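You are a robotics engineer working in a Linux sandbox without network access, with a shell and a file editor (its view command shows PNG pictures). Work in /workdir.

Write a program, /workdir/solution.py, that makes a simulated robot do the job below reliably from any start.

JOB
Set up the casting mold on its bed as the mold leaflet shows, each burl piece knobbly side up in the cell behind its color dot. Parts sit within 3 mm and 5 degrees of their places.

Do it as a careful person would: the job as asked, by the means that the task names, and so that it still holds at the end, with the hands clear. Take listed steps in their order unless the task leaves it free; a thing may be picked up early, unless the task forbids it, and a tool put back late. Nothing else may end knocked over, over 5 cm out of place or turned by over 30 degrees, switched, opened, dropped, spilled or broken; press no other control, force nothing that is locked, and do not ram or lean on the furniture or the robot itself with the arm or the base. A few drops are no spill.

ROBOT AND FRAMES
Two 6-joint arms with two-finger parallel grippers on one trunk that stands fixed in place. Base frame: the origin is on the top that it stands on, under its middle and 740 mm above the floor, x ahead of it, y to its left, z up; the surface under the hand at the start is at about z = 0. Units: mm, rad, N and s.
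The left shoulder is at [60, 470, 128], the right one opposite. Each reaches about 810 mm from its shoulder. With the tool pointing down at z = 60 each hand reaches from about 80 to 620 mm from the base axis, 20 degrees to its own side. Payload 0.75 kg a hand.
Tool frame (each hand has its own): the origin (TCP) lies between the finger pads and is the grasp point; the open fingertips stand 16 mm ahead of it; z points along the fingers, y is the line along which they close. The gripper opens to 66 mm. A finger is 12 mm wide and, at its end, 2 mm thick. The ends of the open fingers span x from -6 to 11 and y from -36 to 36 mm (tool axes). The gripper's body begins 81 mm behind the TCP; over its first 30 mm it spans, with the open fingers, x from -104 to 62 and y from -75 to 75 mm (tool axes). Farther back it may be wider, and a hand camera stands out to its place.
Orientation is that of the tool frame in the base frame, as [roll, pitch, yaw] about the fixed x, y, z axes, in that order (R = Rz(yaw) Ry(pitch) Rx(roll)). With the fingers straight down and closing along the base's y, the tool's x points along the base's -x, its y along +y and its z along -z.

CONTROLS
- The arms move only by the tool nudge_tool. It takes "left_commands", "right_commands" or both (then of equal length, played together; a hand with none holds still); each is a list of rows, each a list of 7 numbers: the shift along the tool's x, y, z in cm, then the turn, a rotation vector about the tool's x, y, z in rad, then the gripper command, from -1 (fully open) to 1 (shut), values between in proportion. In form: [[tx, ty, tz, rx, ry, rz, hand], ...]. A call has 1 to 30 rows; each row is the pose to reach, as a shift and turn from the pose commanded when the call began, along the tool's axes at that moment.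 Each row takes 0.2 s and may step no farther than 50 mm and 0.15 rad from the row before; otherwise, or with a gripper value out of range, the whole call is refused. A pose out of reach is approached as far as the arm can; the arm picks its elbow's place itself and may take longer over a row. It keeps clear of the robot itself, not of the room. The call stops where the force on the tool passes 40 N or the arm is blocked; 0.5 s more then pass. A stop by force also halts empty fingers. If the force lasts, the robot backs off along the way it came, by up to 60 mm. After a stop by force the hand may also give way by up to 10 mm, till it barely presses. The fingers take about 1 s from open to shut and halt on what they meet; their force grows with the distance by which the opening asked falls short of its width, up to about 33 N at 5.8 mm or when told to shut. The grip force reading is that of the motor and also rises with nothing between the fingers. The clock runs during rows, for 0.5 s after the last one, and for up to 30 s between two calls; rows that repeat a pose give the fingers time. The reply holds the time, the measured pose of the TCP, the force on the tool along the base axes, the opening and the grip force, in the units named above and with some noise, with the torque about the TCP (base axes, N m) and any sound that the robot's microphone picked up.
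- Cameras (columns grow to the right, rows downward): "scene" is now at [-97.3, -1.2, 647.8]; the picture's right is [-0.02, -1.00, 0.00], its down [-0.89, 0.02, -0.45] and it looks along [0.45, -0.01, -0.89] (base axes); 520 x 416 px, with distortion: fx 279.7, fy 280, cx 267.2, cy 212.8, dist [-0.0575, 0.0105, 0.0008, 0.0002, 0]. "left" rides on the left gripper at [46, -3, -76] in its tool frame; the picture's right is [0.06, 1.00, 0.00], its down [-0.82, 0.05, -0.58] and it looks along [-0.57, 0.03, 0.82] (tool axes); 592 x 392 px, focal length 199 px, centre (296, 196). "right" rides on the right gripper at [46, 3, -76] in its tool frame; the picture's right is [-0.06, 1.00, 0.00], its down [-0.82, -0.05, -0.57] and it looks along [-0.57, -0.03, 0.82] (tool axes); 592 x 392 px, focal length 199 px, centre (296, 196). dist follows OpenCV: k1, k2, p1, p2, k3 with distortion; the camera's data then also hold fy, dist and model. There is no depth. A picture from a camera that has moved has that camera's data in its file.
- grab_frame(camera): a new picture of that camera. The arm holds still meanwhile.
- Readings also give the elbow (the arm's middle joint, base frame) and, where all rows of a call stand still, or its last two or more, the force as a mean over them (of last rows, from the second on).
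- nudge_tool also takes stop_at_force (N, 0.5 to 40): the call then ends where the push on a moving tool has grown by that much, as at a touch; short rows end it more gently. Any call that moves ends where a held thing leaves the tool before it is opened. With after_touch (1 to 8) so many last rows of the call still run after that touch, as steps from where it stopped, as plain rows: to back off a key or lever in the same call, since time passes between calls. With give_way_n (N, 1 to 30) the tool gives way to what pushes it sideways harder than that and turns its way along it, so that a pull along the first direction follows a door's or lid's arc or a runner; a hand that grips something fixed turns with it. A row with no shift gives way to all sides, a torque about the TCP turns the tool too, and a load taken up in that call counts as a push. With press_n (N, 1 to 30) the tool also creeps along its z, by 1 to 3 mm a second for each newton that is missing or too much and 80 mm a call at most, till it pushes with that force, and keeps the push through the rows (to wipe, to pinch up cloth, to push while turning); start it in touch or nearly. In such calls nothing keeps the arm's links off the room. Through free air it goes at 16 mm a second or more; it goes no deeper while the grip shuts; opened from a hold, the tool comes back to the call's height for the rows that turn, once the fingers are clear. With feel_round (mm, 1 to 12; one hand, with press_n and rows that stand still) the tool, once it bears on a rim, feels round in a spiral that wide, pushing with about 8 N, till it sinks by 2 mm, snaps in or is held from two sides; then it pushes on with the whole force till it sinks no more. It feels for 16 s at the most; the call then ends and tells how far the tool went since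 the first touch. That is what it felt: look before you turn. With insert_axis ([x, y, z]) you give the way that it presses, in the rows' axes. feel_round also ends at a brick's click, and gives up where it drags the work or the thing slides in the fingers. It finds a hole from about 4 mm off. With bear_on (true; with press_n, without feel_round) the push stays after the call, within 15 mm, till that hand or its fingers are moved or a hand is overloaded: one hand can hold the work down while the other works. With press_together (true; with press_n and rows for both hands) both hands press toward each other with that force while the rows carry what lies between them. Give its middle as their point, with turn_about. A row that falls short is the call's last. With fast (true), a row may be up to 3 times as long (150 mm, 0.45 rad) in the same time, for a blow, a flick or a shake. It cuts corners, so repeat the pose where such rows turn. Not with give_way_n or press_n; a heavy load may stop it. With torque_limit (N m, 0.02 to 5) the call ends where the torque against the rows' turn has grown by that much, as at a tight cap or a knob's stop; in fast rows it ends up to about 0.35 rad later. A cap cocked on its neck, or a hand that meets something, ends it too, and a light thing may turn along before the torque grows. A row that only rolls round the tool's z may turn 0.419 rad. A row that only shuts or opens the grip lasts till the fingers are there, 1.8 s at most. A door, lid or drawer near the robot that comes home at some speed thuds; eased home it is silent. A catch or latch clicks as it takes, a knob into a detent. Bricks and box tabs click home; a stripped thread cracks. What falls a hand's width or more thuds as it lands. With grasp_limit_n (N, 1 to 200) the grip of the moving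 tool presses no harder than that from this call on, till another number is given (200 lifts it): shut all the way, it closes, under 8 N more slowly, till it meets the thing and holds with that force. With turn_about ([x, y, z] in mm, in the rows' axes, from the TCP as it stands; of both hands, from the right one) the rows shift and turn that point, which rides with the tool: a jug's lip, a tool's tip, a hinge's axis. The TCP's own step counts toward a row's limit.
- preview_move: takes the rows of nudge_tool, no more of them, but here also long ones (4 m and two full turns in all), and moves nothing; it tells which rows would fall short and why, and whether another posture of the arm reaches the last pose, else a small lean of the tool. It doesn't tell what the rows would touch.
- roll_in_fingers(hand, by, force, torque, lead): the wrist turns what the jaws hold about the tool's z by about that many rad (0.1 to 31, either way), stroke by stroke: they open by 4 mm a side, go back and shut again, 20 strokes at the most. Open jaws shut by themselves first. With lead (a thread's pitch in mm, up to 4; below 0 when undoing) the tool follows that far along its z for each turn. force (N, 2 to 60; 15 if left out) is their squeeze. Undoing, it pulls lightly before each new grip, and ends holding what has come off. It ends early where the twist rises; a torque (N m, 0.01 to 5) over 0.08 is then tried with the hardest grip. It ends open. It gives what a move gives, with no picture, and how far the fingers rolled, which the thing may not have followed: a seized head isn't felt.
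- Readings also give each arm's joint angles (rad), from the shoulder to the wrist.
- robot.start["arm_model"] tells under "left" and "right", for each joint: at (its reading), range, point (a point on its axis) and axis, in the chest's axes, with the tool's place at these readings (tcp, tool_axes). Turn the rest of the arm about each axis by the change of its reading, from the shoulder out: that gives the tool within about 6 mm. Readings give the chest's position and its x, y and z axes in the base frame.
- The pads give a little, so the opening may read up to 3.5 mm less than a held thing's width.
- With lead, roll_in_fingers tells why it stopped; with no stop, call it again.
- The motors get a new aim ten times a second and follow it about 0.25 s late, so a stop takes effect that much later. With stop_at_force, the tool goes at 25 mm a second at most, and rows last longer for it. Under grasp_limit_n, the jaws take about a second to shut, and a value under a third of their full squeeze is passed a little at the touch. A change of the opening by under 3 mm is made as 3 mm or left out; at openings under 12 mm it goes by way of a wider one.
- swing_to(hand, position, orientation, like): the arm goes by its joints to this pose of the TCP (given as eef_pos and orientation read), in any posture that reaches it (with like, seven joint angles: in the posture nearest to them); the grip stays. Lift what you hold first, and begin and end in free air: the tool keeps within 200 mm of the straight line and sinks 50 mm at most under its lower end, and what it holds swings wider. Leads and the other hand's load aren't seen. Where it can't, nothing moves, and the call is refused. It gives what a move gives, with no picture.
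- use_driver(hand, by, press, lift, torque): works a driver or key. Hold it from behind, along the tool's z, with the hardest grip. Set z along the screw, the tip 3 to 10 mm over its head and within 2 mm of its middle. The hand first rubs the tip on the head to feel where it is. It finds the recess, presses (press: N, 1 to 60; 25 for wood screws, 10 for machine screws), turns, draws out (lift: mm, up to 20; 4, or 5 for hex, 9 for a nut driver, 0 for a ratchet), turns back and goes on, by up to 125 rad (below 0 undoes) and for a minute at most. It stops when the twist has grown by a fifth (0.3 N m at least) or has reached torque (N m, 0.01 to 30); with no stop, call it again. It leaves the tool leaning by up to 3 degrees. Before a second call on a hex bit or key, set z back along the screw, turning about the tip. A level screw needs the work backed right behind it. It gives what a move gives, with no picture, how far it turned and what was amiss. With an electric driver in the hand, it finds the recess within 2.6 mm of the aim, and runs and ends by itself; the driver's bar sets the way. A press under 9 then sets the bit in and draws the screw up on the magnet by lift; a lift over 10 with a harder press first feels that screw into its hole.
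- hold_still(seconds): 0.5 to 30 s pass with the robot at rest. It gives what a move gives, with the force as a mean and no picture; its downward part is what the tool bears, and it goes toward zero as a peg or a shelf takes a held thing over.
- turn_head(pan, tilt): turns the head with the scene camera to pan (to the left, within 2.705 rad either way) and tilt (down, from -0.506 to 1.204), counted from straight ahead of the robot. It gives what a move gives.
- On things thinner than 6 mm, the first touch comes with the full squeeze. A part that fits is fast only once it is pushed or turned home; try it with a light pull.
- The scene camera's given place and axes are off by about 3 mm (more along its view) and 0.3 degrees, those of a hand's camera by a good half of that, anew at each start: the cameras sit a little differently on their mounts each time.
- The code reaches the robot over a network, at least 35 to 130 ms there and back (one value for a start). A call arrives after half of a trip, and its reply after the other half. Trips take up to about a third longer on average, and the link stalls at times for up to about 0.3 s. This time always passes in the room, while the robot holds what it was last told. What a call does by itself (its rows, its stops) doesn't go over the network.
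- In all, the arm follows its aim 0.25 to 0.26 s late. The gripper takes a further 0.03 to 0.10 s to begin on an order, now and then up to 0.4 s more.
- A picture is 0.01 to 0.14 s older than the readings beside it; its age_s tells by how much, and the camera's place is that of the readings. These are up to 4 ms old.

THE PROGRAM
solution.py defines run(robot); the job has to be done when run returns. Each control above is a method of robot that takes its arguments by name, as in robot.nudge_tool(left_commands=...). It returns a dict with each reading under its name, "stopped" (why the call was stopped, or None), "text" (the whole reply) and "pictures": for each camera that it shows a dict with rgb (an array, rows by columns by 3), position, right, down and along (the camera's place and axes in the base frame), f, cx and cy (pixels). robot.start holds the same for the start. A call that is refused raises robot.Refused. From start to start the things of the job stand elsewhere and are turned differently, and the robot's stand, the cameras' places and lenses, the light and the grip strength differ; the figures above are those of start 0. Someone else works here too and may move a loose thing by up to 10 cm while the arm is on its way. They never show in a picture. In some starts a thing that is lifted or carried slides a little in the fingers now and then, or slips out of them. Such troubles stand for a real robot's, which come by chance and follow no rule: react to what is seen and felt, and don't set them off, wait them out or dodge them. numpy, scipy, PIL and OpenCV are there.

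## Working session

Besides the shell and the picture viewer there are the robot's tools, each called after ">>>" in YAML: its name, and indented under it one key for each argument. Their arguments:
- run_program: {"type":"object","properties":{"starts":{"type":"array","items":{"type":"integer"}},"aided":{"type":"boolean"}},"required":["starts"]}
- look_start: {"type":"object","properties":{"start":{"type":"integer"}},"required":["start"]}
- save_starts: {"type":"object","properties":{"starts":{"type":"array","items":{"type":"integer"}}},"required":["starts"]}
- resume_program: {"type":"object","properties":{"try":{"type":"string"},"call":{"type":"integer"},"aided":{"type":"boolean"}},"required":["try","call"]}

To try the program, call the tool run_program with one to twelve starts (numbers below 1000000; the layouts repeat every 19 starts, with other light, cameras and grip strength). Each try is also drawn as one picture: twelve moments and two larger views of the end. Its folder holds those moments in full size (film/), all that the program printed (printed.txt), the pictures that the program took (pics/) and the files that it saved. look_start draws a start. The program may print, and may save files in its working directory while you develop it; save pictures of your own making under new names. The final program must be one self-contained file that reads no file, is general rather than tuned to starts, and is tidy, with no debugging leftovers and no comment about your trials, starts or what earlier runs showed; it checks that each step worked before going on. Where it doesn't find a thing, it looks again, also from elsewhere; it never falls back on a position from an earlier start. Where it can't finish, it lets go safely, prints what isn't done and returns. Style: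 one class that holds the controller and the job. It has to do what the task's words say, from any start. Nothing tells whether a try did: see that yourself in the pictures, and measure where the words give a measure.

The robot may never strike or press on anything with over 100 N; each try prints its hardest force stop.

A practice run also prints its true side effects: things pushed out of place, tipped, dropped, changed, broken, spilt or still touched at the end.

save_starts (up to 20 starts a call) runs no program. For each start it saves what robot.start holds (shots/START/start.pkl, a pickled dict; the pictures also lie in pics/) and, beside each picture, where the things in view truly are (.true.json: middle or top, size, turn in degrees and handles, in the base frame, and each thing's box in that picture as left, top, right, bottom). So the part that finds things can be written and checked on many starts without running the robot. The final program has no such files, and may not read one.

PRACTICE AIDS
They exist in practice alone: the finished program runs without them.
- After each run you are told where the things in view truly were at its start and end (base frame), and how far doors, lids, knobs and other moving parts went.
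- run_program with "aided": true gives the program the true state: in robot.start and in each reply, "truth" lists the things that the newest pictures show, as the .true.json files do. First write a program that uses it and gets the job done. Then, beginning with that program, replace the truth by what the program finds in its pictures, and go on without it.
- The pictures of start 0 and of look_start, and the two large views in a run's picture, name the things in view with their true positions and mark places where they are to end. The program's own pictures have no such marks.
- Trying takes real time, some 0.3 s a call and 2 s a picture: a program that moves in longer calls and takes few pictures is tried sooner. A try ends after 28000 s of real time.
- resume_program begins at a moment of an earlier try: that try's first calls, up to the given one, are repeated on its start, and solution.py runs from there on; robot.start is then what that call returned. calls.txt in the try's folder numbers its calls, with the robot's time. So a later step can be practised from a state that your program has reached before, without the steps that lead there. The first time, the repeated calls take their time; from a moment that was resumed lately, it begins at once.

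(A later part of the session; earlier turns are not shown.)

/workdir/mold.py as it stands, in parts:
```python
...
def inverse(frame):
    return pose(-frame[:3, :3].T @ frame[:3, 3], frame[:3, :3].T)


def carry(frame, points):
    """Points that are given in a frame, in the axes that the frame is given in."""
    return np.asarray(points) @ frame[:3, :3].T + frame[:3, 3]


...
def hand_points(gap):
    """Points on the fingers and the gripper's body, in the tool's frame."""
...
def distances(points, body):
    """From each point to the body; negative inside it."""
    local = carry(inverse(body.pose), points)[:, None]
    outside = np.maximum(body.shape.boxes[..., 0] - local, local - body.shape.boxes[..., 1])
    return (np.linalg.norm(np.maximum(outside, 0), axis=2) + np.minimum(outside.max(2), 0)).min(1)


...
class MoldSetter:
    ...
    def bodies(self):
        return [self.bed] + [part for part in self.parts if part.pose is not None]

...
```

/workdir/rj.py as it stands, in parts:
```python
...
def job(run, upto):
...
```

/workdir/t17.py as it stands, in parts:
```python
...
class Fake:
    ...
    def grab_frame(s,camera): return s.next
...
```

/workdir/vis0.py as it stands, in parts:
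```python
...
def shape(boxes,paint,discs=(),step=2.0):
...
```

```bash
cd /workdir && sed -n '704,770p' runs/071_start159/dbg.txt | cut -c1-150; echo ....; sed -n '1363,1414p' runs/071_start159/dbg.txt | cut -c1-150
```

```text
[777 1208s] plan yoke [423. 133.] right right yoke cost 54 lean 30 w 13.6 0.3s
[780 1210s]   cal right False 0/0 [0. 0. 0. 0. 0. 0.]
[780 1210s]   ident yoke True 2 ['169/174', '91/198'] [-0.17 -0.3   0.01 -0.04  0.03  0.01] z 0.2 up [-0.07  0.   57.3 ]
[782 1212s]    descend (0,) {'stride': 4}
[783 1214s]     creep -0.5 0.9 -4.0 0.0 0.0 0.3 -> 0.2 0.4 16.4 -0.1 0.2 -0.1 load -0.1
[784 1216s]     creep 0.0 -0.3 -4.0 0.0 0.0 0.0 -> 0.5 1.2 12.4 -0.1 0.2 -0.1 load -0.7
[785 1217s]     creep -0.4 -0.8 -4.0 0.0 0.0 0.0 -> -0.3 -0.4 6.2 -0.2 0.2 -0.0 load -0.4
[786 1219s]     creep 0.0 0.3 -4.0 0.0 0.0 0.0 -> -0.2 -0.2 3.9 -0.1 0.1 -0.0 load 0.9
[787 1220s]     creep 0.0 0.0 -3.9 0.0 0.0 0.0 -> -0.4 -0.4 0.3 -0.1 0.1 -0.1 load 0.2
[788 1222s]   grip right 12.7 of 13.6 [ 0.   0.5  0.6  0.1  0.  -0.1]
[793 1230s]   cal right True 532/616 [-0.35  0.36  0.23 -0.14 -0.13  0.15]
[793 1230s]   held yoke ['158/186', '169/186'] change [-0.  -0.4 -0.3] 
[794 1231s]    descend (35,) {}
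[795 1232s]     creep 0.0 -0.7 -2.0 0.0 0.0 0.0 -> 0.3 4.1 46.3 9.2 -0.2 -0.2 load 1.1
[796 1234s]     creep 0.0 1.0 -2.0 0.3 0.0 0.2 -> -0.4 5.5 42.9 9.5 -0.1 -0.1 load 1.3
[797 1235s]     creep 0.3 0.0 -2.0 0.0 0.0 0.0 -> -0.4 6.1 42.4 9.7 -0.1 0.1 load 0.7
[798 1237s]     creep 0.3 -0.3 -2.0 0.0 0.0 0.0 -> -0.0 6.8 41.3 9.8 -0.1 0.1 load 1.2
[799 1238s]     creep 0.0 -0.8 -0.9 0.0 0.0 0.0 -> 0.5 6.5 39.3 9.8 -0.1 0.1 load 1.1
[800 1238s]   cal right True 502/569 [-0.03  0.13 -0.01 -0.01 -0.06 -0.03]
[800 1238s]   held yoke ['167/186', '173/186'] change [ 0.4 -0.1  0.2] 
[800 1238s]    descend (1.5,) {'stride': 1.5}
[801 1240s]     creep 0.0 -0.6 -1.5 0.0 0.0 -0.2 -> 0.0 5.4 37.4 9.7 0.1 0.2 load 0.4
[802 1242s]     creep 0.0 0.2 -1.5 0.0 0.0 -0.1 -> 0.4 5.8 37.0 9.9 -0.0 0.2 load 0.3
[803 1244s]     creep -0.3 0.0 -1.5 0.0 0.0 0.0 -> -0.2 3.7 34.5 9.6 0.1 0.1 load 0.5
[804 1245s]     creep 0.0 1.3 -1.5 0.0 0.0 0.0 -> -0.2 3.7 32.7 9.5 0.1 0.2 load -2.1
[805 1247s]     creep 0.0 1.3 -1.5 0.0 0.0 -0.2 -> 0.2 4.1 31.2 9.6 0.1 0.0 load -2.4
[806 1248s]     creep 0.0 1.0 -1.5 0.0 0.0 0.0 -> 0.4 4.0 27.8 9.2 0.2 -0.1 load -3.0
[807 1250s]     creep -0.4 1.0 -1.5 0.4 0.0 0.0 -> -0.0 5.5 25.5 9.3 0.2 -0.0 load -1.7
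[808 1251s]     creep 0.0 0.0 -1.5 0.3 0.0 0.0 -> 0.3 7.5 26.0 10.0 0.1 -0.3 load -0.1
[809 1253s]     creep -0.3 -1.2 -1.5 0.0 0.0 0.2 -> 0.9 8.4 26.2 10.2 -0.0 -0.4 load 1.5
[810 1254s]     creep -0.6 -1.8 -1.5 -0.3 0.0 0.3 -> -1.0 6.3 22.8 9.8 0.2 0.1 load 0.1
[811 1256s]     creep 0.7 -0.4 -1.5 0.0 0.0 0.0 -> -0.2 6.7 22.4 10.0 0.3 0.1 load 1.1
[812 1258s]     creep 0.0 -0.6 -1.5 0.0 0.0 0.0 -> -0.1 6.7 21.7 10.0 0.3 0.2 load 1.0
[813 1259s]     creep 0.0 -0.6 -1.5 0.0 0.0 -0.2 -> 0.6 5.4 19.8 10.1 0.3 0.2 load 1.8
[814 1261s]     creep -0.5 0.3 -1.5 0.0 0.0 -0.2 -> 1.0 5.4 18.4 10.2 0.1 -0.0 load 1.7
[815 1262s]     creep -0.7 0.3 -1.5 -0.3 0.0 0.0 -> 1.1 4.8 16.6 10.0 -0.2 -0.2 load 0.9
[816 1264s]     creep -0.7 0.7 -1.5 0.0 0.0 0.2 -> -0.9 4.9 14.5 9.7 0.1 0.0 load -0.1
[817 1266s]     creep 0.6 0.6 -1.5 0.0 0.0 0.0 -> -1.0 4.8 12.8 9.5 0.2 -0.0 load 0.5
[818 1267s]     creep 0.6 0.6 -1.5 0.0 0.0 0.0 -> -0.9 4.3 11.2 9.3 0.3 -0.1 load -0.6
[819 1269s]     creep 0.6 0.8 -1.5 0.0 0.0 0.0 -> -1.0 5.0 8.9 9.1 0.3 0.0 load -0.3
[820 1270s]     creep 0.6 0.3 -1.5 0.4 0.0 0.0 -> -0.2 8.4 9.2 9.9 0.1 0.2 load 1.0
[821 1272s]     creep 0.0 -1.9 -1.5 0.0 0.0 -0.2 -> 0.3 7.4 7.5 9.9 0.1 0.2 load 0.6
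[822 1273s]     creep 0.0 -1.1 -0.7 0.0 0.0 -0.2 -> 1.3 7.1 7.8 10.3 -0.1 -0.2 load 0.0
[823 1275s]     creep -0.8 -0.9 -0.9 -0.4 0.0 0.2 -> 0.0 4.5 5.4 9.6 0.1 0.2 load -0.5
[824 1276s]     creep 0.0 0.0 -1.0 0.0 0.0 0.0 -> 0.4 4.1 5.5 9.7 -0.1 -0.0 load 0.9
[825 1278s]     creep 0.0 0.0 -1.0 0.0 0.0 0.0 -> 0.6 4.8 4.9 9.8 -0.1 -0.1 load 0.9
[826 1280s]     creep 0.0 0.0 -1.0 0.0 0.0 0.0 -> 0.8 5.2 4.8 9.9 -0.1 0.1 load 3.8
[827 1283s]     creep -0.5 -1.0 1.3 -0.0 0.0 -0.1 -> 0.9 4.8 4.8 9.8 -0.2 0.0 load 2.3
[828 1284s]     creep 0.0 0.0 -1.0 0.0 0.0 0.0 -> 1.0 4.9 4.8 10.0 -0.2 -0.1 load 5.0
[829 1288s]     creep -0.6 -1.0 1.7 0.0 -0.0 0.1 -> 0.1 4.1 4.1 9.6 -0.2 0.1 load 2.0
[830 1289s]     creep 0.0 0.0 -1.0 0.0 0.0 0.0 -> 0.3 4.1 4.1 9.7 -0.2 0.2 load 2.7
[831 1293s]     creep -0.2 -1.0 0.9 -0.0 0.0 -0.1 -> -0.4 3.8 4.1 9.7 -0.0 0.3 load -0.1
[832 1294s]     creep 0.0 0.0 -1.0 0.0 0.0 0.0 -> 0.1 3.9 4.1 9.8 -0.2 0.4 load 2.4
[833 1296s]     creep 0.0 0.0 -1.0 0.0 0.0 0.0 -> 0.2 3.9 4.1 9.9 -0.2 0.3 load 4.6
[834 1298s]     creep -0.0 0.8 0.0 0.0 0.0 0.0 -> 0.2 3.9 4.1 9.9 -0.3 0.3 load 3.4
[834 1298s]   TAP 11 calls 0.0 4.5 5.4 9.6 0.1 0.2 => 0.2 3.9 4.1 9.9 -0.3 0.3
[835 1300s]     creep 0.0 0.0 -1.2 -2.9 0.0 -0.2 -> -1.0 2.5 3.5 7.3 -0.1 0.1 load 1.9
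[836 1301s]     creep 0.7 0.0 -1.7 -3.1 0.0 0.0 -> 0.1 1.3 2.7 4.3 -0.1 -0.1 load 2.4
[837 1303s]     creep 0.0 0.0 -1.5 -3.0 0.0 0.0 -> 0.4 0.0 2.4 1.2 -0.1 0.3 load 6.4
[838 1305s]     creep -0.3 0.0 -0.2 -0.8 0.0 -0.2 -> 0.5 -0.4 2.4 0.5 -0.2 0.3 load 5.8
[839 1306s]     creep 0.0 0.0 -1.0 0.0 0.0 0.0 -> 0.5 -0.3 2.4 0.5 -0.2 0.3 load 7.6
[839 1306s] FEEL right yoke (0, 0) False
[839 1306s] withdraw
[840 1308s]     creep 0.0 0.0 3.0 0.0 0.0 0.0 -> 0.5 -0.4 2.5 0.5 -0.2 0.2 load 4.8
[841 1310s]     creep 0.0 0.0 3.0 0.0 0.0 0.0 -> -1.4 -1.1 2.5 0.2 0.1 -0.1 load -2.5
[842 1311s]     creep 1.3 0.6 3.0 0.0 0.0 0.3 -> -1.5 -1.3 2.9 0.0 0.2 -0.2 load -4.0
[843 1313s]     creep 1.4 0.8 3.0 0.3 0.0 0.3 -> -1.5 -1.3 3.2 -0.2 0.5 0.1 load -3.6
....
[1413 2265s]   held yoke ['169/186', '172/186'] change [-0.7  0.4 -0.5] 
[1413 2265s]    descend (1.5,) {'stride': 1.5}
[1414 2267s]     creep -0.3 0.0 -1.5 0.0 0.4 0.0 -> 1.2 5.0 39.3 9.8 -0.3 -0.0 load -0.2
[1415 2268s]     creep -0.7 0.5 -1.5 0.0 0.0 0.0 -> 1.0 4.9 38.2 9.7 -0.2 0.0 load 0.2
[1416 2270s]     creep -0.7 0.5 -1.5 0.0 0.0 0.0 -> 0.9 5.3 36.0 9.6 -0.2 -0.2 load -0.8
[1417 2271s]     creep -0.6 0.2 -1.5 0.0 0.0 0.1 -> 1.2 5.9 34.5 9.8 -0.2 -0.3 load 0.2
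[1418 2273s]     creep -0.8 0.0 -1.5 0.0 0.0 0.2 -> -0.3 5.5 31.3 9.9 -0.2 0.2 load -1.1
[1419 2274s]     creep 0.3 0.0 -1.5 0.0 0.0 -0.1 -> 0.0 5.8 30.5 9.9 -0.4 0.1 load -2.9
[1420 2276s]     creep 0.0 0.0 -1.5 0.0 0.0 0.0 -> 0.4 5.7 30.5 9.9 -0.4 0.1 load -0.1
[1421 2278s]     creep 0.0 0.0 -1.5 0.0 0.0 0.0 -> 0.5 6.2 28.4 9.9 -0.4 -0.0 load -0.1
[1422 2279s]     creep -0.2 -0.3 -1.5 0.0 0.0 0.0 -> 0.7 6.4 28.0 10.0 -0.6 0.0 load 0.0
[1423 2281s]     creep -0.3 -0.4 -1.5 0.0 0.4 0.0 -> -0.8 6.8 26.6 10.1 -0.3 0.2 load 0.5
[1424 2282s]     creep 0.6 -0.7 -1.5 0.0 0.0 -0.1 -> 0.1 6.3 24.6 10.2 -0.0 0.3 load -0.4
[1425 2284s]     creep 0.0 -0.3 -1.5 0.0 0.0 -0.2 -> -0.8 3.4 21.6 9.5 0.3 -0.2 load -3.4
[1426 2285s]     creep 0.5 1.5 -1.5 0.0 0.0 0.2 -> -0.8 4.9 20.4 9.6 0.3 -0.0 load -0.3
[1427 2287s]     creep 0.5 0.6 -1.5 0.0 0.0 0.0 -> 0.3 5.8 19.2 9.7 0.3 0.1 load -0.2
[1428 2288s]     creep -0.3 0.0 -1.5 0.0 0.0 0.0 -> 0.4 5.9 18.2 9.8 0.1 -0.0 load 0.0
[1429 2290s]     creep -0.3 0.0 -1.5 0.0 0.0 0.0 -> 1.0 6.9 16.2 9.9 0.1 0.0 load -1.0
[1430 2292s]     creep -0.7 -0.8 -1.5 0.0 0.0 0.0 -> 0.2 5.1 14.3 9.8 0.2 0.0 load -1.7
[1431 2293s]     creep 0.0 0.4 -1.5 0.0 0.0 0.0 -> 0.2 5.3 13.8 9.8 0.2 0.0 load 0.5
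[1432 2295s]     creep 0.0 0.3 -1.5 0.0 0.0 0.0 -> 0.3 5.6 12.5 9.8 0.2 0.0 load -0.1
[1433 2296s]     creep -0.3 0.0 -1.5 0.0 0.0 0.0 -> 0.8 6.0 11.8 9.9 0.1 -0.2 load 0.6
[1434 2298s]     creep -0.5 0.0 -1.5 0.0 0.0 0.0 -> 0.7 6.3 10.3 9.9 0.1 -0.2 load 1.6
[1435 2300s]     creep -0.5 -0.4 -1.5 0.0 0.0 0.0 -> 0.1 5.7 8.5 9.9 -0.1 -0.2 load -0.4
[1436 2301s]     creep 0.0 0.0 -1.5 0.0 0.0 0.1 -> 0.2 5.7 6.8 9.8 -0.1 -0.1 load 0.2
[1437 2303s]     creep 0.0 0.0 -1.0 0.0 0.0 0.0 -> 0.1 5.6 6.3 9.8 -0.1 -0.1 load 2.1
[1438 2304s]     creep 0.0 0.0 -1.0 0.0 0.0 0.0 -> 0.6 5.9 5.2 9.9 -0.1 -0.2 load 2.8
[1439 2308s]     creep -0.3 -1.0 0.9 0.0 -0.0 0.1 -> 0.5 5.6 5.1 9.7 -0.1 -0.1 load 2.7
[1440 2311s]     creep -0.3 -1.0 0.9 0.0 -0.0 0.1 -> 0.4 5.3 5.2 9.6 -0.0 0.2 load -0.7
[1441 2312s]     creep 0.0 0.0 -1.0 0.0 0.0 0.0 -> 0.6 5.4 5.2 9.8 -0.2 0.1 load 3.2
[1442 2316s]     creep -0.3 -1.0 1.1 -0.0 0.0 -0.1 -> 0.5 4.8 5.0 9.6 -0.1 0.3 load 1.8
[1443 2318s]     creep 0.0 0.0 -1.0 0.0 0.0 0.0 -> 0.4 4.5 4.8 9.6 -0.1 0.3 load 1.3
[1444 2319s]     creep 0.0 0.0 -1.0 0.0 0.0 0.0 -> 0.4 4.7 4.9 9.8 -0.2 0.1 load 1.2
[1445 2321s]     creep 0.0 0.0 -1.0 0.0 0.0 0.0 -> 0.6 4.7 4.7 9.9 -0.2 0.1 load 2.9
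[1446 2324s]     creep -0.3 -1.0 1.0 -0.0 0.0 -0.1 -> -0.6 4.1 3.2 10.0 0.0 0.0 load 0.1
[1447 2326s]     creep 0.0 0.0 -1.0 0.0 0.0 0.0 -> -0.7 4.2 3.0 10.0 0.0 0.0 load -0.5
[1448 2327s]     creep 0.0 0.0 -1.0 0.0 0.0 0.0 -> -0.5 4.3 2.5 10.2 -0.1 0.0 load 0.5
[1449 2329s]     creep 0.0 0.0 -1.0 0.0 0.0 0.0 -> -0.6 4.3 2.4 10.3 -0.1 -0.0 load 1.8
[1450 2330s]     creep 0.0 0.0 -1.0 0.0 0.0 0.0 -> -0.3 4.3 2.6 10.2 -0.3 -0.0 load 4.8
[1451 2334s]     creep 0.3 -1.0 1.6 0.0 -0.0 0.0 -> -0.6 4.3 2.4 10.2 -0.1 0.0 load -1.1
[1452 2335s]     creep 0.0 0.0 -1.0 0.0 0.0 0.0 -> -0.4 4.3 2.4 10.2 -0.2 -0.0 load 3.6
[1453 2339s]     creep 0.3 -1.0 1.2 0.0 -0.0 0.0 -> -0.6 4.5 2.5 10.3 -0.3 0.2 load 3.0
[1454 2342s]     creep 0.4 -1.0 1.0 -0.0 0.0 -0.1 -> -0.7 4.3 2.4 10.3 -0.1 0.3 load 0.0
[1455 2344s]     creep 0.0 0.0 -1.0 0.0 0.0 0.0 -> -0.7 4.3 2.5 10.4 -0.1 0.2 load 1.9
[1456 2345s]     creep 0.0 0.0 -1.0 0.0 0.0 0.0 -> -0.6 4.6 2.5 10.5 -0.2 0.1 load 3.1
[1457 2347s]     creep -0.0 4.1 0.0 0.0 0.0 0.0 -> -0.6 4.6 2.5 10.5 -0.2 0.1 load 1.8
[1457 2347s]   TAP 21 calls 0.2 5.7 6.8 9.8 -0.1 -0.1 => -0.6 4.6 2.5 10.5 -0.2 0.1
[1458 2349s]     creep 0.4 -0.5 -1.7 -3.3 0.0 0.0 -> -0.1 3.2 2.1 7.4 -0.2 0.1 load 4.1
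[1459 2351s]     creep 0.0 -0.4 -1.0 -3.1 0.0 0.0 -> 0.1 1.9 1.3 4.5 -0.1 0.3 load 2.4
[1460 2353s]     creep 0.0 -0.3 -1.5 -3.1 0.0 -0.2 -> 0.3 0.5 0.8 1.1 -0.2 0.4 load 6.5
[1461 2355s]     creep 0.0 -0.3 -0.2 -0.7 0.0 -0.3 -> 0.3 -0.1 0.7 0.1 -0.2 0.4 load 5.3
[1461 2355s] FEEL right yoke (0, 0) True
```

```bash
cd /workdir && ls runs/071_start159 runs/071_start159/dbg | grep -E "^(08[0-9][0-9]|07[89][0-9])|^[a-z]" | head -40; cat mont.py | head -30
```

```text
runs/071_start159:
calls.txt
dbg
dbg.txt
film
film.png
log.pkl
pics
printed.txt
solution.py
runs/071_start159/dbg:
0780_id.jpg
0780_right.jpg
0793_right.jpg
0800_right.jpg
0860_right.jpg
0867_right.jpg
import sys
from PIL import Image, ImageDraw
def mont(files,out,cols=3,scale=1):
    ims=[Image.open(f).convert('RGB') for f in files]
    w=max(i.width for i in ims); h=max(i.height for i in ims)
    w=int(w*scale);h=int(h*scale)
    W=Image.new('RGB',(w*cols,h*((len(ims)+cols-1)//cols)))
    for k,i in enumerate(ims):
        i=i.resize((int(i.width*scale),int(i.height*scale)),Image.LANCZOS)
        ImageDraw.Draw(i).text((3,3),files[k].split('/')[-1],fill=(255,255,0))
        W.paste(i,(w*(k%cols),h*(k//cols)))
    W.save(out)
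if __name__=='__main__':
    mont(sys.argv[4:],sys.argv[1],int(sys.argv[2]),float(sys.argv[3]))
```

```bash
cd /workdir && grep -B1 "FEEL right yoke" runs/071_start159/dbg.txt | grep creep | cut -c1-150; grep "TAP" runs/071_start159/dbg.txt | tail -10; echo; echo all yokes; for d in runs/071_start*; do grep -B1 "FEEL .* yoke.*True" $d/dbg.txt | grep creep | sed 's/.*->//' | tr '\n' '|'; echo; done; sed -n 1,110p src/a_vision.py
```

```text
[839 1306s]     creep 0.0 0.0 -1.0 0.0 0.0 0.0 -> 0.5 -0.3 2.4 0.5 -0.2 0.3 load 7.6
[917 1437s]     creep 0.0 0.0 -1.0 0.0 0.0 0.0 -> 0.1 -0.4 2.4 0.2 0.1 0.0 load 9.7
[984 1545s]     creep 0.0 0.0 -1.0 0.0 0.0 0.0 -> 1.2 -0.1 2.9 0.4 -0.4 0.1 load 7.7
[1054 1661s]     creep 0.0 0.3 -0.2 -0.8 0.0 0.0 -> -1.0 -0.5 2.5 0.2 -0.0 0.1 load 8.3
[1129 1791s]     creep 0.0 0.0 -1.0 0.0 0.0 0.0 -> -0.2 -0.3 2.6 -0.1 0.2 0.2 load 7.3
[1192 1893s]     creep 0.4 -0.3 -1.1 -1.1 0.0 -0.3 -> 0.1 0.1 2.6 0.1 -0.2 0.3 load 9.1
[1269 2026s]     creep 0.0 0.0 -1.0 0.0 0.0 0.0 -> 1.2 -0.1 2.7 0.4 -0.1 -0.1 load 11.3
[1343 2151s]     creep 0.0 0.3 -1.0 -1.1 0.0 0.0 -> -1.1 -1.0 2.5 -0.2 -0.0 -0.2 load 7.5
[1461 2355s]     creep 0.0 -0.3 -0.2 -0.7 0.0 -0.3 -> 0.3 -0.1 0.7 0.1 -0.2 0.4 load 5.3
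[758 1178s]   TAP 12 calls 0.0 5.2 6.8 9.8 0.2 -0.1 => 0.4 4.3 1.7 9.9 0.3 0.1
[834 1298s]   TAP 11 calls 0.0 4.5 5.4 9.6 0.1 0.2 => 0.2 3.9 4.1 9.9 -0.3 0.3
[912 1427s]   TAP 22 calls 0.2 6.1 6.7 10.0 -0.1 0.2 => -0.4 3.9 5.2 10.5 -0.6 -0.0
[979 1536s]   TAP 13 calls 1.2 4.8 7.2 9.4 -0.4 0.1 => 1.6 4.1 5.1 9.7 -0.8 0.3
[1050 1654s]   TAP 15 calls 0.1 5.6 6.7 9.8 -0.6 -0.0 => -0.9 3.6 5.1 9.7 -0.7 -0.1
[1124 1782s]   TAP 22 calls 1.1 6.2 7.2 10.0 -0.3 0.0 => -0.6 3.7 5.2 10.3 -0.8 0.1
[1188 1885s]   TAP 8 calls 0.1 6.4 6.9 9.9 -0.2 0.2 => 0.2 3.7 4.6 9.9 -0.3 -0.1
[1263 2015s]   TAP 23 calls 1.9 6.4 7.4 9.7 -0.3 0.2 => 1.7 4.4 5.0 10.3 -0.4 0.2
[1339 2143s]   TAP 19 calls -0.6 5.8 7.2 10.1 -0.2 0.1 => -1.4 3.8 4.8 10.3 -0.9 0.2
[1457 2347s]   TAP 21 calls 0.2 5.7 6.8 9.8 -0.1 -0.1 => -0.6 4.6 2.5 10.5 -0.2 0.1

all yokes
 -0.9 0.3 -0.9 0.3 0.4 0.1 load 6.1| 0.8 1.0 1.1 -0.2 -0.4 0.3 load 1.1|
 -0.4 -0.3 0.4 0.4 0.3 0.1 load 1.7| 0.3 0.2 -0.8 0.4 -0.1 0.3 load 6.7|
 0.2 -0.3 0.7 -0.1 -0.4 0.1 load 7.0| 0.2 -0.4 1.6 -0.5 -0.2 -0.1 load 8.7|
 0.1 -0.2 -0.4 0.7 0.5 0.3 load 4.7| -0.1 -0.1 1.4 -0.1 -0.5 0.0 load 4.6|
 0.0 0.7 -0.4 0.5 0.1 -0.2 load 5.8| -1.0 -0.3 1.4 0.7 0.3 0.0 load 1.2|
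 0.6 0.2 0.4 -0.6 -0.1 -0.3 load 5.2| 0.5 -0.0 -0.3 -0.4 -0.3 -0.4 load 3.6|
 0.3 -0.0 -0.2 -0.5 -0.2 -0.1 load 6.1| 0.4 -0.0 0.8 0.6 -0.1 -0.4 load 4.2|
 -0.9 0.2 1.0 0.2 0.2 0.3 load 5.5| 0.1 0.1 -0.2 0.0 -0.1 0.3 load 5.8|
 -0.4 0.4 0.4 -0.3 -0.2 -0.1 load 5.6| 0.1 0.1 0.5 -0.6 -0.3 -0.2 load 3.3|
 0.3 0.2 -0.9 -0.5 -0.5 0.1 load 5.5| -0.2 0.2 1.1 0.2 -0.1 -0.0 load 4.1|
 0.0 -0.0 -0.1 0.6 0.2 0.2 load 4.0| 0.3 -0.1 0.7 0.1 -0.2 0.4 load 5.3|
 -0.2 0.1 0.2 -0.6 -0.0 0.1 load 3.9| 0.1 0.5 1.0 0.7 0.2 0.2 load 6.8|
"""Set up the casting mold: two walls, four dividers, three burl pieces, two yokes.

The scene camera finds the parts roughly. The hand cameras fit box models of the bed and the
parts to the edges in their pictures; each view of the bed also calibrates that arm. A part is
measured in the fingers, steered over its seat, felt into it and checked there by a picture.
Lengths are in mm, angles in rad, and poses are 4 x 4 matrices in the base frame.
"""
from functools import partial
from itertools import permutations, product
from types import SimpleNamespace as Record

import cv2
import numpy as np
from scipy.spatial.distance import cdist
from scipy.spatial.transform import Rotation

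PI = np.pi
HANDS = ('left', 'right')


# ------------------------------------------------------------------ poses

def pose(position=(0, 0, 0), rotation=None):
    result = np.eye(4)
    result[:3, 3] = position
    if rotation is not None:
        result[:3, :3] = rotation
    return result


def shift(x=0, y=0, z=0):
    return pose((x, y, z))


def turn(x=0, y=0, z=0):
    """The pose that turns by this rotation vector."""
    return pose(rotation=cv2.Rodrigues(np.array([x, y, z], float))[0])


def inverse(frame):
    return pose(-frame[:3, :3].T @ frame[:3, 3], frame[:3, :3].T)


def carry(frame, points):
    """Points that are given in a frame, in the axes that the frame is given in."""
    return np.asarray(points) @ frame[:3, :3].T + frame[:3, 3]


def motion(twist, pivot=(0, 0, 0)):
    """The rigid motion that turns by twist[3:] about the pivot and shifts by twist[:3]."""
    return pose(np.add(pivot, twist[:3])) @ turn(*twist[3:]) @ pose(np.negative(pivot))


def offset(frame, origin):
    """The twist about its own origin that takes one pose (origin) to another (frame)."""
    rotation = Rotation.from_matrix(frame[:3, :3] @ origin[:3, :3].T)
    return np.r_[frame[:3, 3] - origin[:3, 3], rotation.as_rotvec()]


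def mismatch(frame, other):
    """How far two poses are apart, with a turn counted by what it does 200 mm from its axis."""
    return np.linalg.norm(offset(frame, other) * (1, 1, 1, 200, 200, 200))


def spread(sigmas, frame=None):
    """The covariance of a twist whose six sigmas are given along a frame's axes."""
    axes = np.eye(6) if frame is None else np.kron(np.eye(2), frame[:3, :3])
    return (axes * np.square(sigmas)) @ axes.T


# ------------------------------------------------------------------ the things of the job

MAT, SLATE, WHITE, RED = (95, 130, 105), (72, 75, 80), (225, 239, 242), (190, 70, 55)
WOOD = (165, 143, 95)
DYES = {'blue': (66, 124, 185), 'orange': (195, 130, 55), 'purple': (130, 88, 170)}
MAT_TOP, HOLDER_FLOOR, HOLDER_TOP, GROOVE_FLOOR, BED_TOP = 1.1, 5, 15, 8.4, 14.1
WALL_Y, SLOT_X, CELL_X, NOTCH_X = 41, (-57, -19, 19, 57), (-38, 0, 38), 73
WALL_HEIGHT, NOTCH_FLOOR, YOKE_LEG = 46, 41, 23


def creases(boxes):
    """The ends of the creases of a union of boxes."""
    grid = [np.unique(boxes[:, axis]) for axis in range(3)]
    cells = np.stack(np.meshgrid(*[(g[1:] + g[:-1]) / 2 for g in grid], indexing='ij'), -1)
    cells = cells[..., None, :]
    solid = np.pad(((cells > boxes[..., 0]) & (cells < boxes[..., 1])).all(-1).any(-1), 1)
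    lines = []
    for a, b, c in ((0, 1, 2), (1, 2, 0), (2, 0, 1)):
        bend = np.diff(np.diff(solid.transpose(a, b, c).astype(int), axis=1), axis=2) != 0
        for j, k in zip(*np.nonzero(bend.any(0))):
            for ends in grid[a][np.flatnonzero(np.diff(bend[:, j, k]))].reshape(-1, 2):
                line = np.zeros((2, 3))
                line[:, a], line[:, b], line[:, c] = ends, grid[b][j], grid[c][k]
                lines.append(line)
    return lines


def ring(x, y, z):
    """The sides of a level polygon with these corners."""
    corners = np.c_[x, y, np.full(len(x), z)]
    return list(zip(corners, np.roll(corners, 1, axis=0)))


def make_shape(kind, colour, boxes, dots=(), lines=(), steps=(2, 2, 2), rough=0):
    """A model made of boxes, long along its x and standing on its z = 0, with dots on top.

    Its creases and the further lines are sampled at a step that depends on their direction.
    Its top may be rough by so many mm.
    """
    boxes = np.array(boxes, float).reshape(-1, 3, 2)
```

```bash
cd /workdir && cat tmp/probe2.py; cat x_resume.py; cat tmp/resume.json
```

```text
def run(robot):
    r = robot.grab_frame(camera='right')
    print([(t['name'][-7:], t.get('centre'), t.get('yaw'), t.get('tilt')) for t in r.get('truth', []) if any(k in t['name'] for k in ('wall', 'mold divider')) and t['centre'][1] > -60])
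# dev harness: goes on from a moment of an earlier run with that run's state
def run(robot):
    import json; _sys.path.insert(0, '/workdir'); import rj
    name, n = json.load(open('/workdir/tmp/resume.json'))
    cache = f'/workdir/tmp/state_{name}_{n}.pkl'
    if not _os.path.exists(cache):
        m, old = rj.job(name, n)
        _pk.dump((old.robot.start, old.arms, old.bed, old.seats, old.parts, old.leaflets, old.scene), open(cache, 'wb'))
    start, arms, bed, seats, parts, leaflets, scene = _pk.load(open(cache, 'rb'))
    cv2.setNumThreads(1); r = _Rec(robot); r.start = start; job = _Dev(r)
    bed.shape = make_bed(DYES); job.set_bed(bed)
    for a in arms: a.learnt = True
    for new, old in zip(job.parts, parts):
        new.pose = old.pose; new.eye = scene.camera[:3, 3]
        for a, b in zip(job.seats, seats):
            if b.part is old: a.part, new.seat = new, a
        for arm in arms:
            if arm.held is old: arm.held = new
    job.arms, job.leaflets, job.scene, job.troubles = arms, leaflets, scene, 1
    try: job.run()
    finally:
        _pk.dump((r.start, r.log), open('log.pkl', 'wb')); print('cpu %.0f calls %d' % (_tm.process_time(), r.n))
["056_start141", 763]
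```

```bash
cd /workdir && cat > solution.py <<'EOF'
def run(robot):
    for cam in ('right', 'scene'):
        r = robot.grab_frame(camera=cam)
        print([(t['name'][-9:], t.get('centre'), t.get('yaw'), t.get('tilt')) for t in r.get('truth', []) if any(k in t['name'] for k in ('wall', 'yoke', 'mold divider'))])
EOF
sed -n '836,842p' runs/071_start159/calls.txt | cut -c1-120
```

```text
836 1301.4 s nudge_tool
837 1303.4 s nudge_tool
838 1304.9 s nudge_tool
839 1306.5 s nudge_tool
840 1308.1 s nudge_tool
841 1309.6 s nudge_tool
842 1311.2 s nudge_tool
```

>>> resume_program:
  try: "071_start159"
  call: 839
  aided: true

```text
start 159: the program ran to its end; ended at 1307 s after 2 calls; force stops 0; side effects: cm side0 is still touched; cm yoke1 is still touched; picture: runs/073_start159/film.png
truly, at the start (base frame, mm): slotted side wall middle [195.0, -41.0, 23.0], turned 81.0 degrees; red clamp yoke middle [447.0, 259.0, 20.0], turned -104.0 degrees; slotted side wall middle [159.0, 201.0, 23.0], turned 126.0 degrees; red clamp yoke middle [426.0, 129.0, 20.0], turned 148.0 degrees; white mold divider middle [280.0, -262.0, 25.0], turned -118.0 degrees; white mold divider middle [259.0, -301.0, 25.0], turned -118.0 degrees; white mold divider middle [239.0, -340.0, 25.0], turned -118.0 degrees; white mold divider middle [218.0, -379.0, 25.0], turned -118.0 degrees; blue burl piece middle [436.0, -264.0, 17.0], turned 99.0 degrees; orange burl piece middle [458.0, -332.0, 17.0], turned 102.0 degrees; purple burl piece middle [428.0, -209.0, 17.0], turned -65.0 degrees; flat middle plate middle [414.0, 475.0, 15.0], turned -90.0 degrees; plate rest middle [410.0, 475.0, 6.0], turned -90.0 degrees; white oil strainer middle [303.0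, 440.0, 21.0], turned -90.0 degrees; red exhaust valve middle [303.0, 485.0, 17.0], turned -90.0 degrees; short green vane middle [303.0, 530.0, 20.0], turned 0.0 degrees
truly, at the end (base frame, mm): slotted side wall middle [269.0, -50.0, 31.0], turned -90.0 degrees; red clamp yoke middle [311.0, 23.0, 47.0], turned -90.0 degrees; slotted side wall middle [351.0, -50.0, 31.0], turned 90.0 degrees; red clamp yoke middle [310.0, -123.0, 49.0], turned 91.0 degrees; white mold divider middle [310.0, -107.0, 34.0], turned 90.0 degrees; white mold divider middle [310.0, -69.0, 34.0], turned -90.0 degrees; white mold divider middle [310.0, -31.0, 34.0], turned 90.0 degrees; white mold divider middle [310.0, 7.0, 34.0], turned 91.0 degrees; blue burl piece middle [311.0, -11.0, 31.0], turned 89.0 degrees; orange burl piece middle [310.0, -49.0, 31.0], turned 91.0 degrees; purple burl piece middle [309.0, -88.0, 31.0], turned -90.0 degrees; small steel washer middle [245.0, 505.0, 21.0], turned -90.0 degrees; red exhaust valve middle [303.0, 485.0, 17.0], turned -90.0 degrees; small steel washer middle [245.0, 565.0, 21.0], turned -90.0 degrees; short green vane middle [303.0, 530.0, 20.0], turned 0.0 degrees; white oil strainer middle [303.0, 440.0, 21.0], turned -90.0 degrees
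[('side wall', [269.0, -50.0, 31.0], -90.0, 0), ('lamp yoke', [311.0, 23.0, 47.0], -90.0, 0), ('side wall', [351.0, -50.0, 31.0], 90.0, 0), ('lamp yoke', [310.0, -123.0, 49.0], 91.0, 1), ('d divider', [310.0, -107.0, 34.0], 90.0, 0), ('d divider', [310.0, -69.0, 34.0], -90.0, 0), ('d divider', [310.0, -31.0, 34.0], 90.0, 0), ('d divider', [310.0, 7.0, 34.0], 91.0, 0)]
[('side wall', [269.0, -50.0, 31.0], -90.0, 0), ('lamp yoke', [311.0, 23.0, 47.0], -90.0, 0), ('side wall', [351.0, -50.0, 31.0], 90.0, 0), ('lamp yoke', [310.0, -123.0, 49.0], 91.0, 1), ('d divider', [310.0, -107.0, 34.0], 90.0, 0), ('d divider', [310.0, -69.0, 34.0], -90.0, 0), ('d divider', [310.0, -31.0, 34.0], 90.0, 0), ('d divider', [310.0, 7.0, 34.0], 91.0, 0)]
```

```bash
cd /workdir; sed -n '110,175p' src/a_vision.py; grep -n "def hand_points" -A22 src/b_arm.py; grep -n "def distances" -A10 src/*.py; cat rj.py
```

```text
    boxes = np.array(boxes, float).reshape(-1, 3, 2)
    low, high = boxes[..., 0].min(0), boxes[..., 1].max(0)
    lines = creases(boxes) + list(lines)
    angles = np.linspace(0, 2 * PI, 32, endpoint=False)
    for x, y, radius, _ in dots:
        lines += ring(x + radius * np.cos(angles), y + radius * np.sin(angles), high[2] + .4)
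    points, directions = [], []
    for first, last in lines:
        length = np.linalg.norm(last - first)
        direction = (last - first) / length
        step = steps[np.abs(direction).argmax()]
        count = max(1, int((length - 1) / step))
        places = (np.arange(count) - (count - 1) / 2) * step
        points += [(first + last) / 2 + place * direction for place in places]
        directions += [direction] * count
    corners = np.array([(x, y, z) for x in (low[0], high[0]) for y in (low[1], high[1])
                        for z in (low[2], high[2])])
    points = np.array(points)
    return Record(kind=kind, colour=np.array(colour, float), boxes=boxes, dots=dots,
                  points=points, directions=np.array(directions), corners=corners,
                  slack=rough * (points[:, 2] > high[2] - 3), size=high - low,
                  middle=(low + high) / 2)


def make_bed(dyes):
    """The bed with dots of these dyes, from left to right."""
    lands = ((-75, -WALL_Y - 6.5), (-WALL_Y + 6.5, WALL_Y - 6.5), (WALL_Y + 6.5, 70))
    boxes = [(-110, 110, -75, 70, MAT_TOP, GROOVE_FLOOR)]
    boxes += [(-110, 110, *land, MAT_TOP, BED_TOP) for land in lands]
    boxes += [(*end, -75, 70, MAT_TOP, BED_TOP) for end in ((-110, -85.5), (85.5, 110))]
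    dots = [(x, -62, 8, dye) for x, dye in zip(CELL_X, dyes)]
    return make_shape('bed', SLATE, boxes, dots, steps=(3, 3, 3))


def make_wall():
    """The slots are in the wall's +y face."""
    inner, outer = NOTCH_X - 7.5, NOTCH_X + 7.5
    cuts = [-85, -outer, -inner, *(x + s for x in SLOT_X for s in (-4.5, 4.5)), inner, outer, 85]
    boxes = [(*land, -6, 6, 0, WALL_HEIGHT) for land in np.reshape(cuts, (-1, 2))]
    boxes += [(-inner, inner, -6, 2, 0, WALL_HEIGHT), (-85, -inner, -6, 6, 0, NOTCH_FLOOR),
              (inner, 85, -6, 6, 0, NOTCH_FLOOR)]
    return make_shape('wall', WHITE, boxes)


BED, WALL = make_bed(DYES), make_wall()
DIVIDER = make_shape('divider', WHITE, [(-38.5, 38.5, -4, 4, 0, 39)], steps=(2, .5, 2),
                     lines=ring((-37.5, 37.5, 37.5, -37.5), (-3, -3, 3, 3), 40))  # a bevelled top
YOKE = make_shape('yoke', RED, [(-57, 57, -6.8, 6.8, YOKE_LEG, 40), (-57, -48, -6.8, 6.8, 0, 40),
                                (48, 57, -6.8, 6.8, 0, 40)], steps=(2, 1, 2))
BURLS = {dye: make_shape('burl', colour, [(-29, 29, -12.5, 12.5, 0, 31)], rough=1)
         for dye, colour in DYES.items()}

UPRIGHT, LYING, ON_END = turn(), turn(x=PI / 2), turn(y=PI / 2)
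RESTS = (UPRIGHT, LYING, inverse(LYING), ON_END, inverse(ON_END), LYING @ LYING)


def about_middle(shape, rotation):
    """A rotation of a shape about its middle, as a pose in the shape's frame."""
    return pose(shape.middle) @ rotation @ pose(-shape.middle)


def middle_of(body):
    return carry(body.pose, body.shape.middle)


def top_of(shape, frame):
68:def hand_points(gap):
69-    """Points on the fingers and the gripper's body, in the tool's frame."""
70-    points = [(x, y, z) for x in np.linspace(-104, 62, 7) for y in np.linspace(-75, 75, 6)
71-              for z in (-81, -125)]
72-    points += [(x, y, -68) for x in (35, 60) for y in (-20, 20)]
73-    for back in (0, 5, 10, 16, 24, 34, 46, 60, 75):
74-        width, thickness = 5 + .28 * back, 2 + .45 * back
75-        points += [(x, side * (gap / 2 + y), FINGERTIP - back) for side in (1, -1)
76-                   for x in (-width, 0, width) for y in (0, thickness)]
77-    return np.array(points)
78-
79-
80-def tip_height(tool):
81-    return carry(tool, (0, 0, FINGERTIP))[2]
82-
83-
84-def distances(points, body):
85-    """From each point to the body; negative inside it."""
86-    local = carry(inverse(body.pose), points)[:, None]
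87-    outside = np.maximum(body.shape.boxes[..., 0] - local, local - body.shape.boxes[..., 1])
88-    return (np.linalg.norm(np.maximum(outside, 0), axis=2) + np.minimum(outside.max(2), 0)).min(1)
89-
90-
src/b_arm.py:84:def distances(points, body):
src/b_arm.py-85-    """From each point to the body; negative inside it."""
src/b_arm.py-86-    local = carry(inverse(body.pose), points)[:, None]
src/b_arm.py-87-    outside = np.maximum(body.shape.boxes[..., 0] - local, local - body.shape.boxes[..., 1])
src/b_arm.py-88-    return (np.linalg.norm(np.maximum(outside, 0), axis=2) + np.minimum(outside.max(2), 0)).min(1)
src/b_arm.py-89-
src/b_arm.py-90-
src/b_arm.py-91-def raised(frame, height):
src/b_arm.py-92-    return shift(z=height) @ frame
"""rj.job(run, n): the run's own program replayed up to call n; returns (module, job)"""
import pickle, importlib.util
def job(run, upto):
    start, log = pickle.load(open(f'/workdir/runs/{run}/log.pkl', 'rb'))
    spec = importlib.util.spec_from_file_location('old', f'/workdir/runs/{run}/solution.py'); m = importlib.util.module_from_spec(spec); spec.loader.exec_module(m)
    class End(BaseException): pass
    class Fake:
        class Refused(Exception): pass
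        def __init__(s): s.start = start; s.n = 0; s.t = 0; s.truth = None
        def __getattr__(s, name):
            def call(**kw):
                if s.n >= upto or log[s.n][0] != name: raise End
                s.n += 1; return log[s.n - 1][2]
            return call
    m._log = m._overlay = lambda *a, **k: None
    j = m._Dev(Fake())
    try: j.run()
    except End: pass
    return m, j
```

View /workdir/runs/071_start159/dbg/0800_right.jpg

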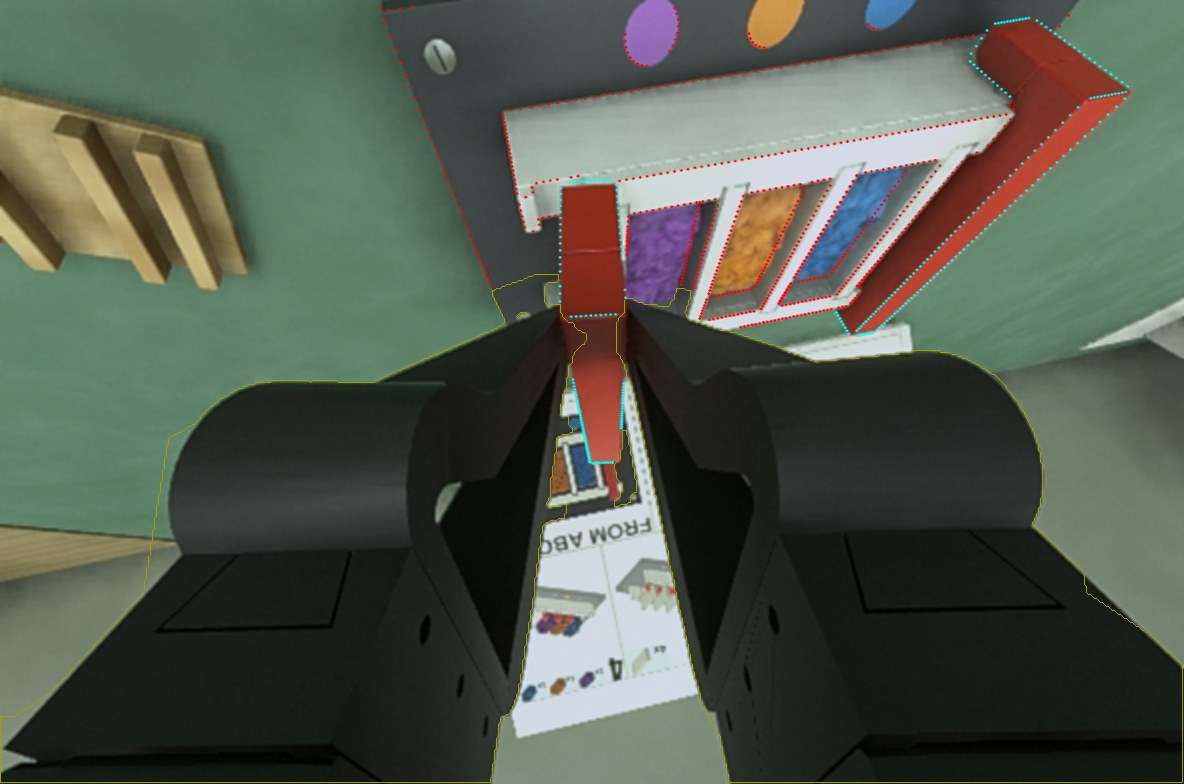

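```bash
cd /workdir && cat > t76.py <<'EOF'
import os; os.environ['OPENBLAS_NUM_THREADS']='1'
import rj, numpy as np, pickle
m, j = rj.job('071_start159', 839)
arm = j.arms[1]
t = m.inverse(arm.hold)
print('tool in yoke', t[:3].round(2)); print('tip', m.carry(t, (0,0,m.FINGERTIP)).round(1))
pts = m.carry(arm.tool, m.hand_points(arm.gap))
for b in j.bodies():
    d = m.distances(pts, b)
    if d.min() < 15: print(b.shape.kind, d.min().round(2), pts[d.argmin()].round(1), m.hand_points(arm.gap)[d.argmin()].round(1))
m, j = rj.job('071_start159', 1461)
arm = j.arms[1]
t = m.inverse(arm.hold)
print('tool in yoke', t[:3].round(2)); print('tip', m.carry(t, (0,0,m.FINGERTIP)).round(1))
pts = m.carry(arm.tool, m.hand_points(arm.gap))
for b in j.bodies():
    d = m.distances(pts, b)
    if d.min() < 15: print(b.shape.kind, d.min().round(2), pts[d.argmin()].round(1), m.hand_points(arm.gap)[d.argmin()].round(1))
EOF
timeout 560 python t76.py
```

```text
tool in yoke [[ -0.87  -0.     0.5  -44.95]
 [ -0.     1.     0.    -0.2 ]
 [ -0.5    0.    -0.87  44.79]]
tip [-37.   -0.2  30.9]
wall 2.75 [ 266.8 -130.4   57.1] [ 5.  -8.4 16. ]
divider 7.13 [ 266.5 -113.7   57.2] [ 5.   8.4 16. ]
yoke -0.65 [ 259.1 -115.9   64.4] [7.8 6.4 6. ]
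Trouble: the right yoke does not go in
tool in yoke [[ -0.87  -0.     0.49 -20.25]
 [ -0.     1.     0.    -0.25]
 [ -0.49  -0.    -0.87  42.08]]
tip [-12.4  -0.2  28.1]
wall 11.85 [ 279.3 -128.2   64.5] [ 9.5 -6.4  0. ]
divider 4.24 [ 287.1 -111.1   56.4] [ 6.4 10.6 11. ]
yoke -0.72 [ 279.1 -115.5   64.5] [9.5 6.4 0. ]
```

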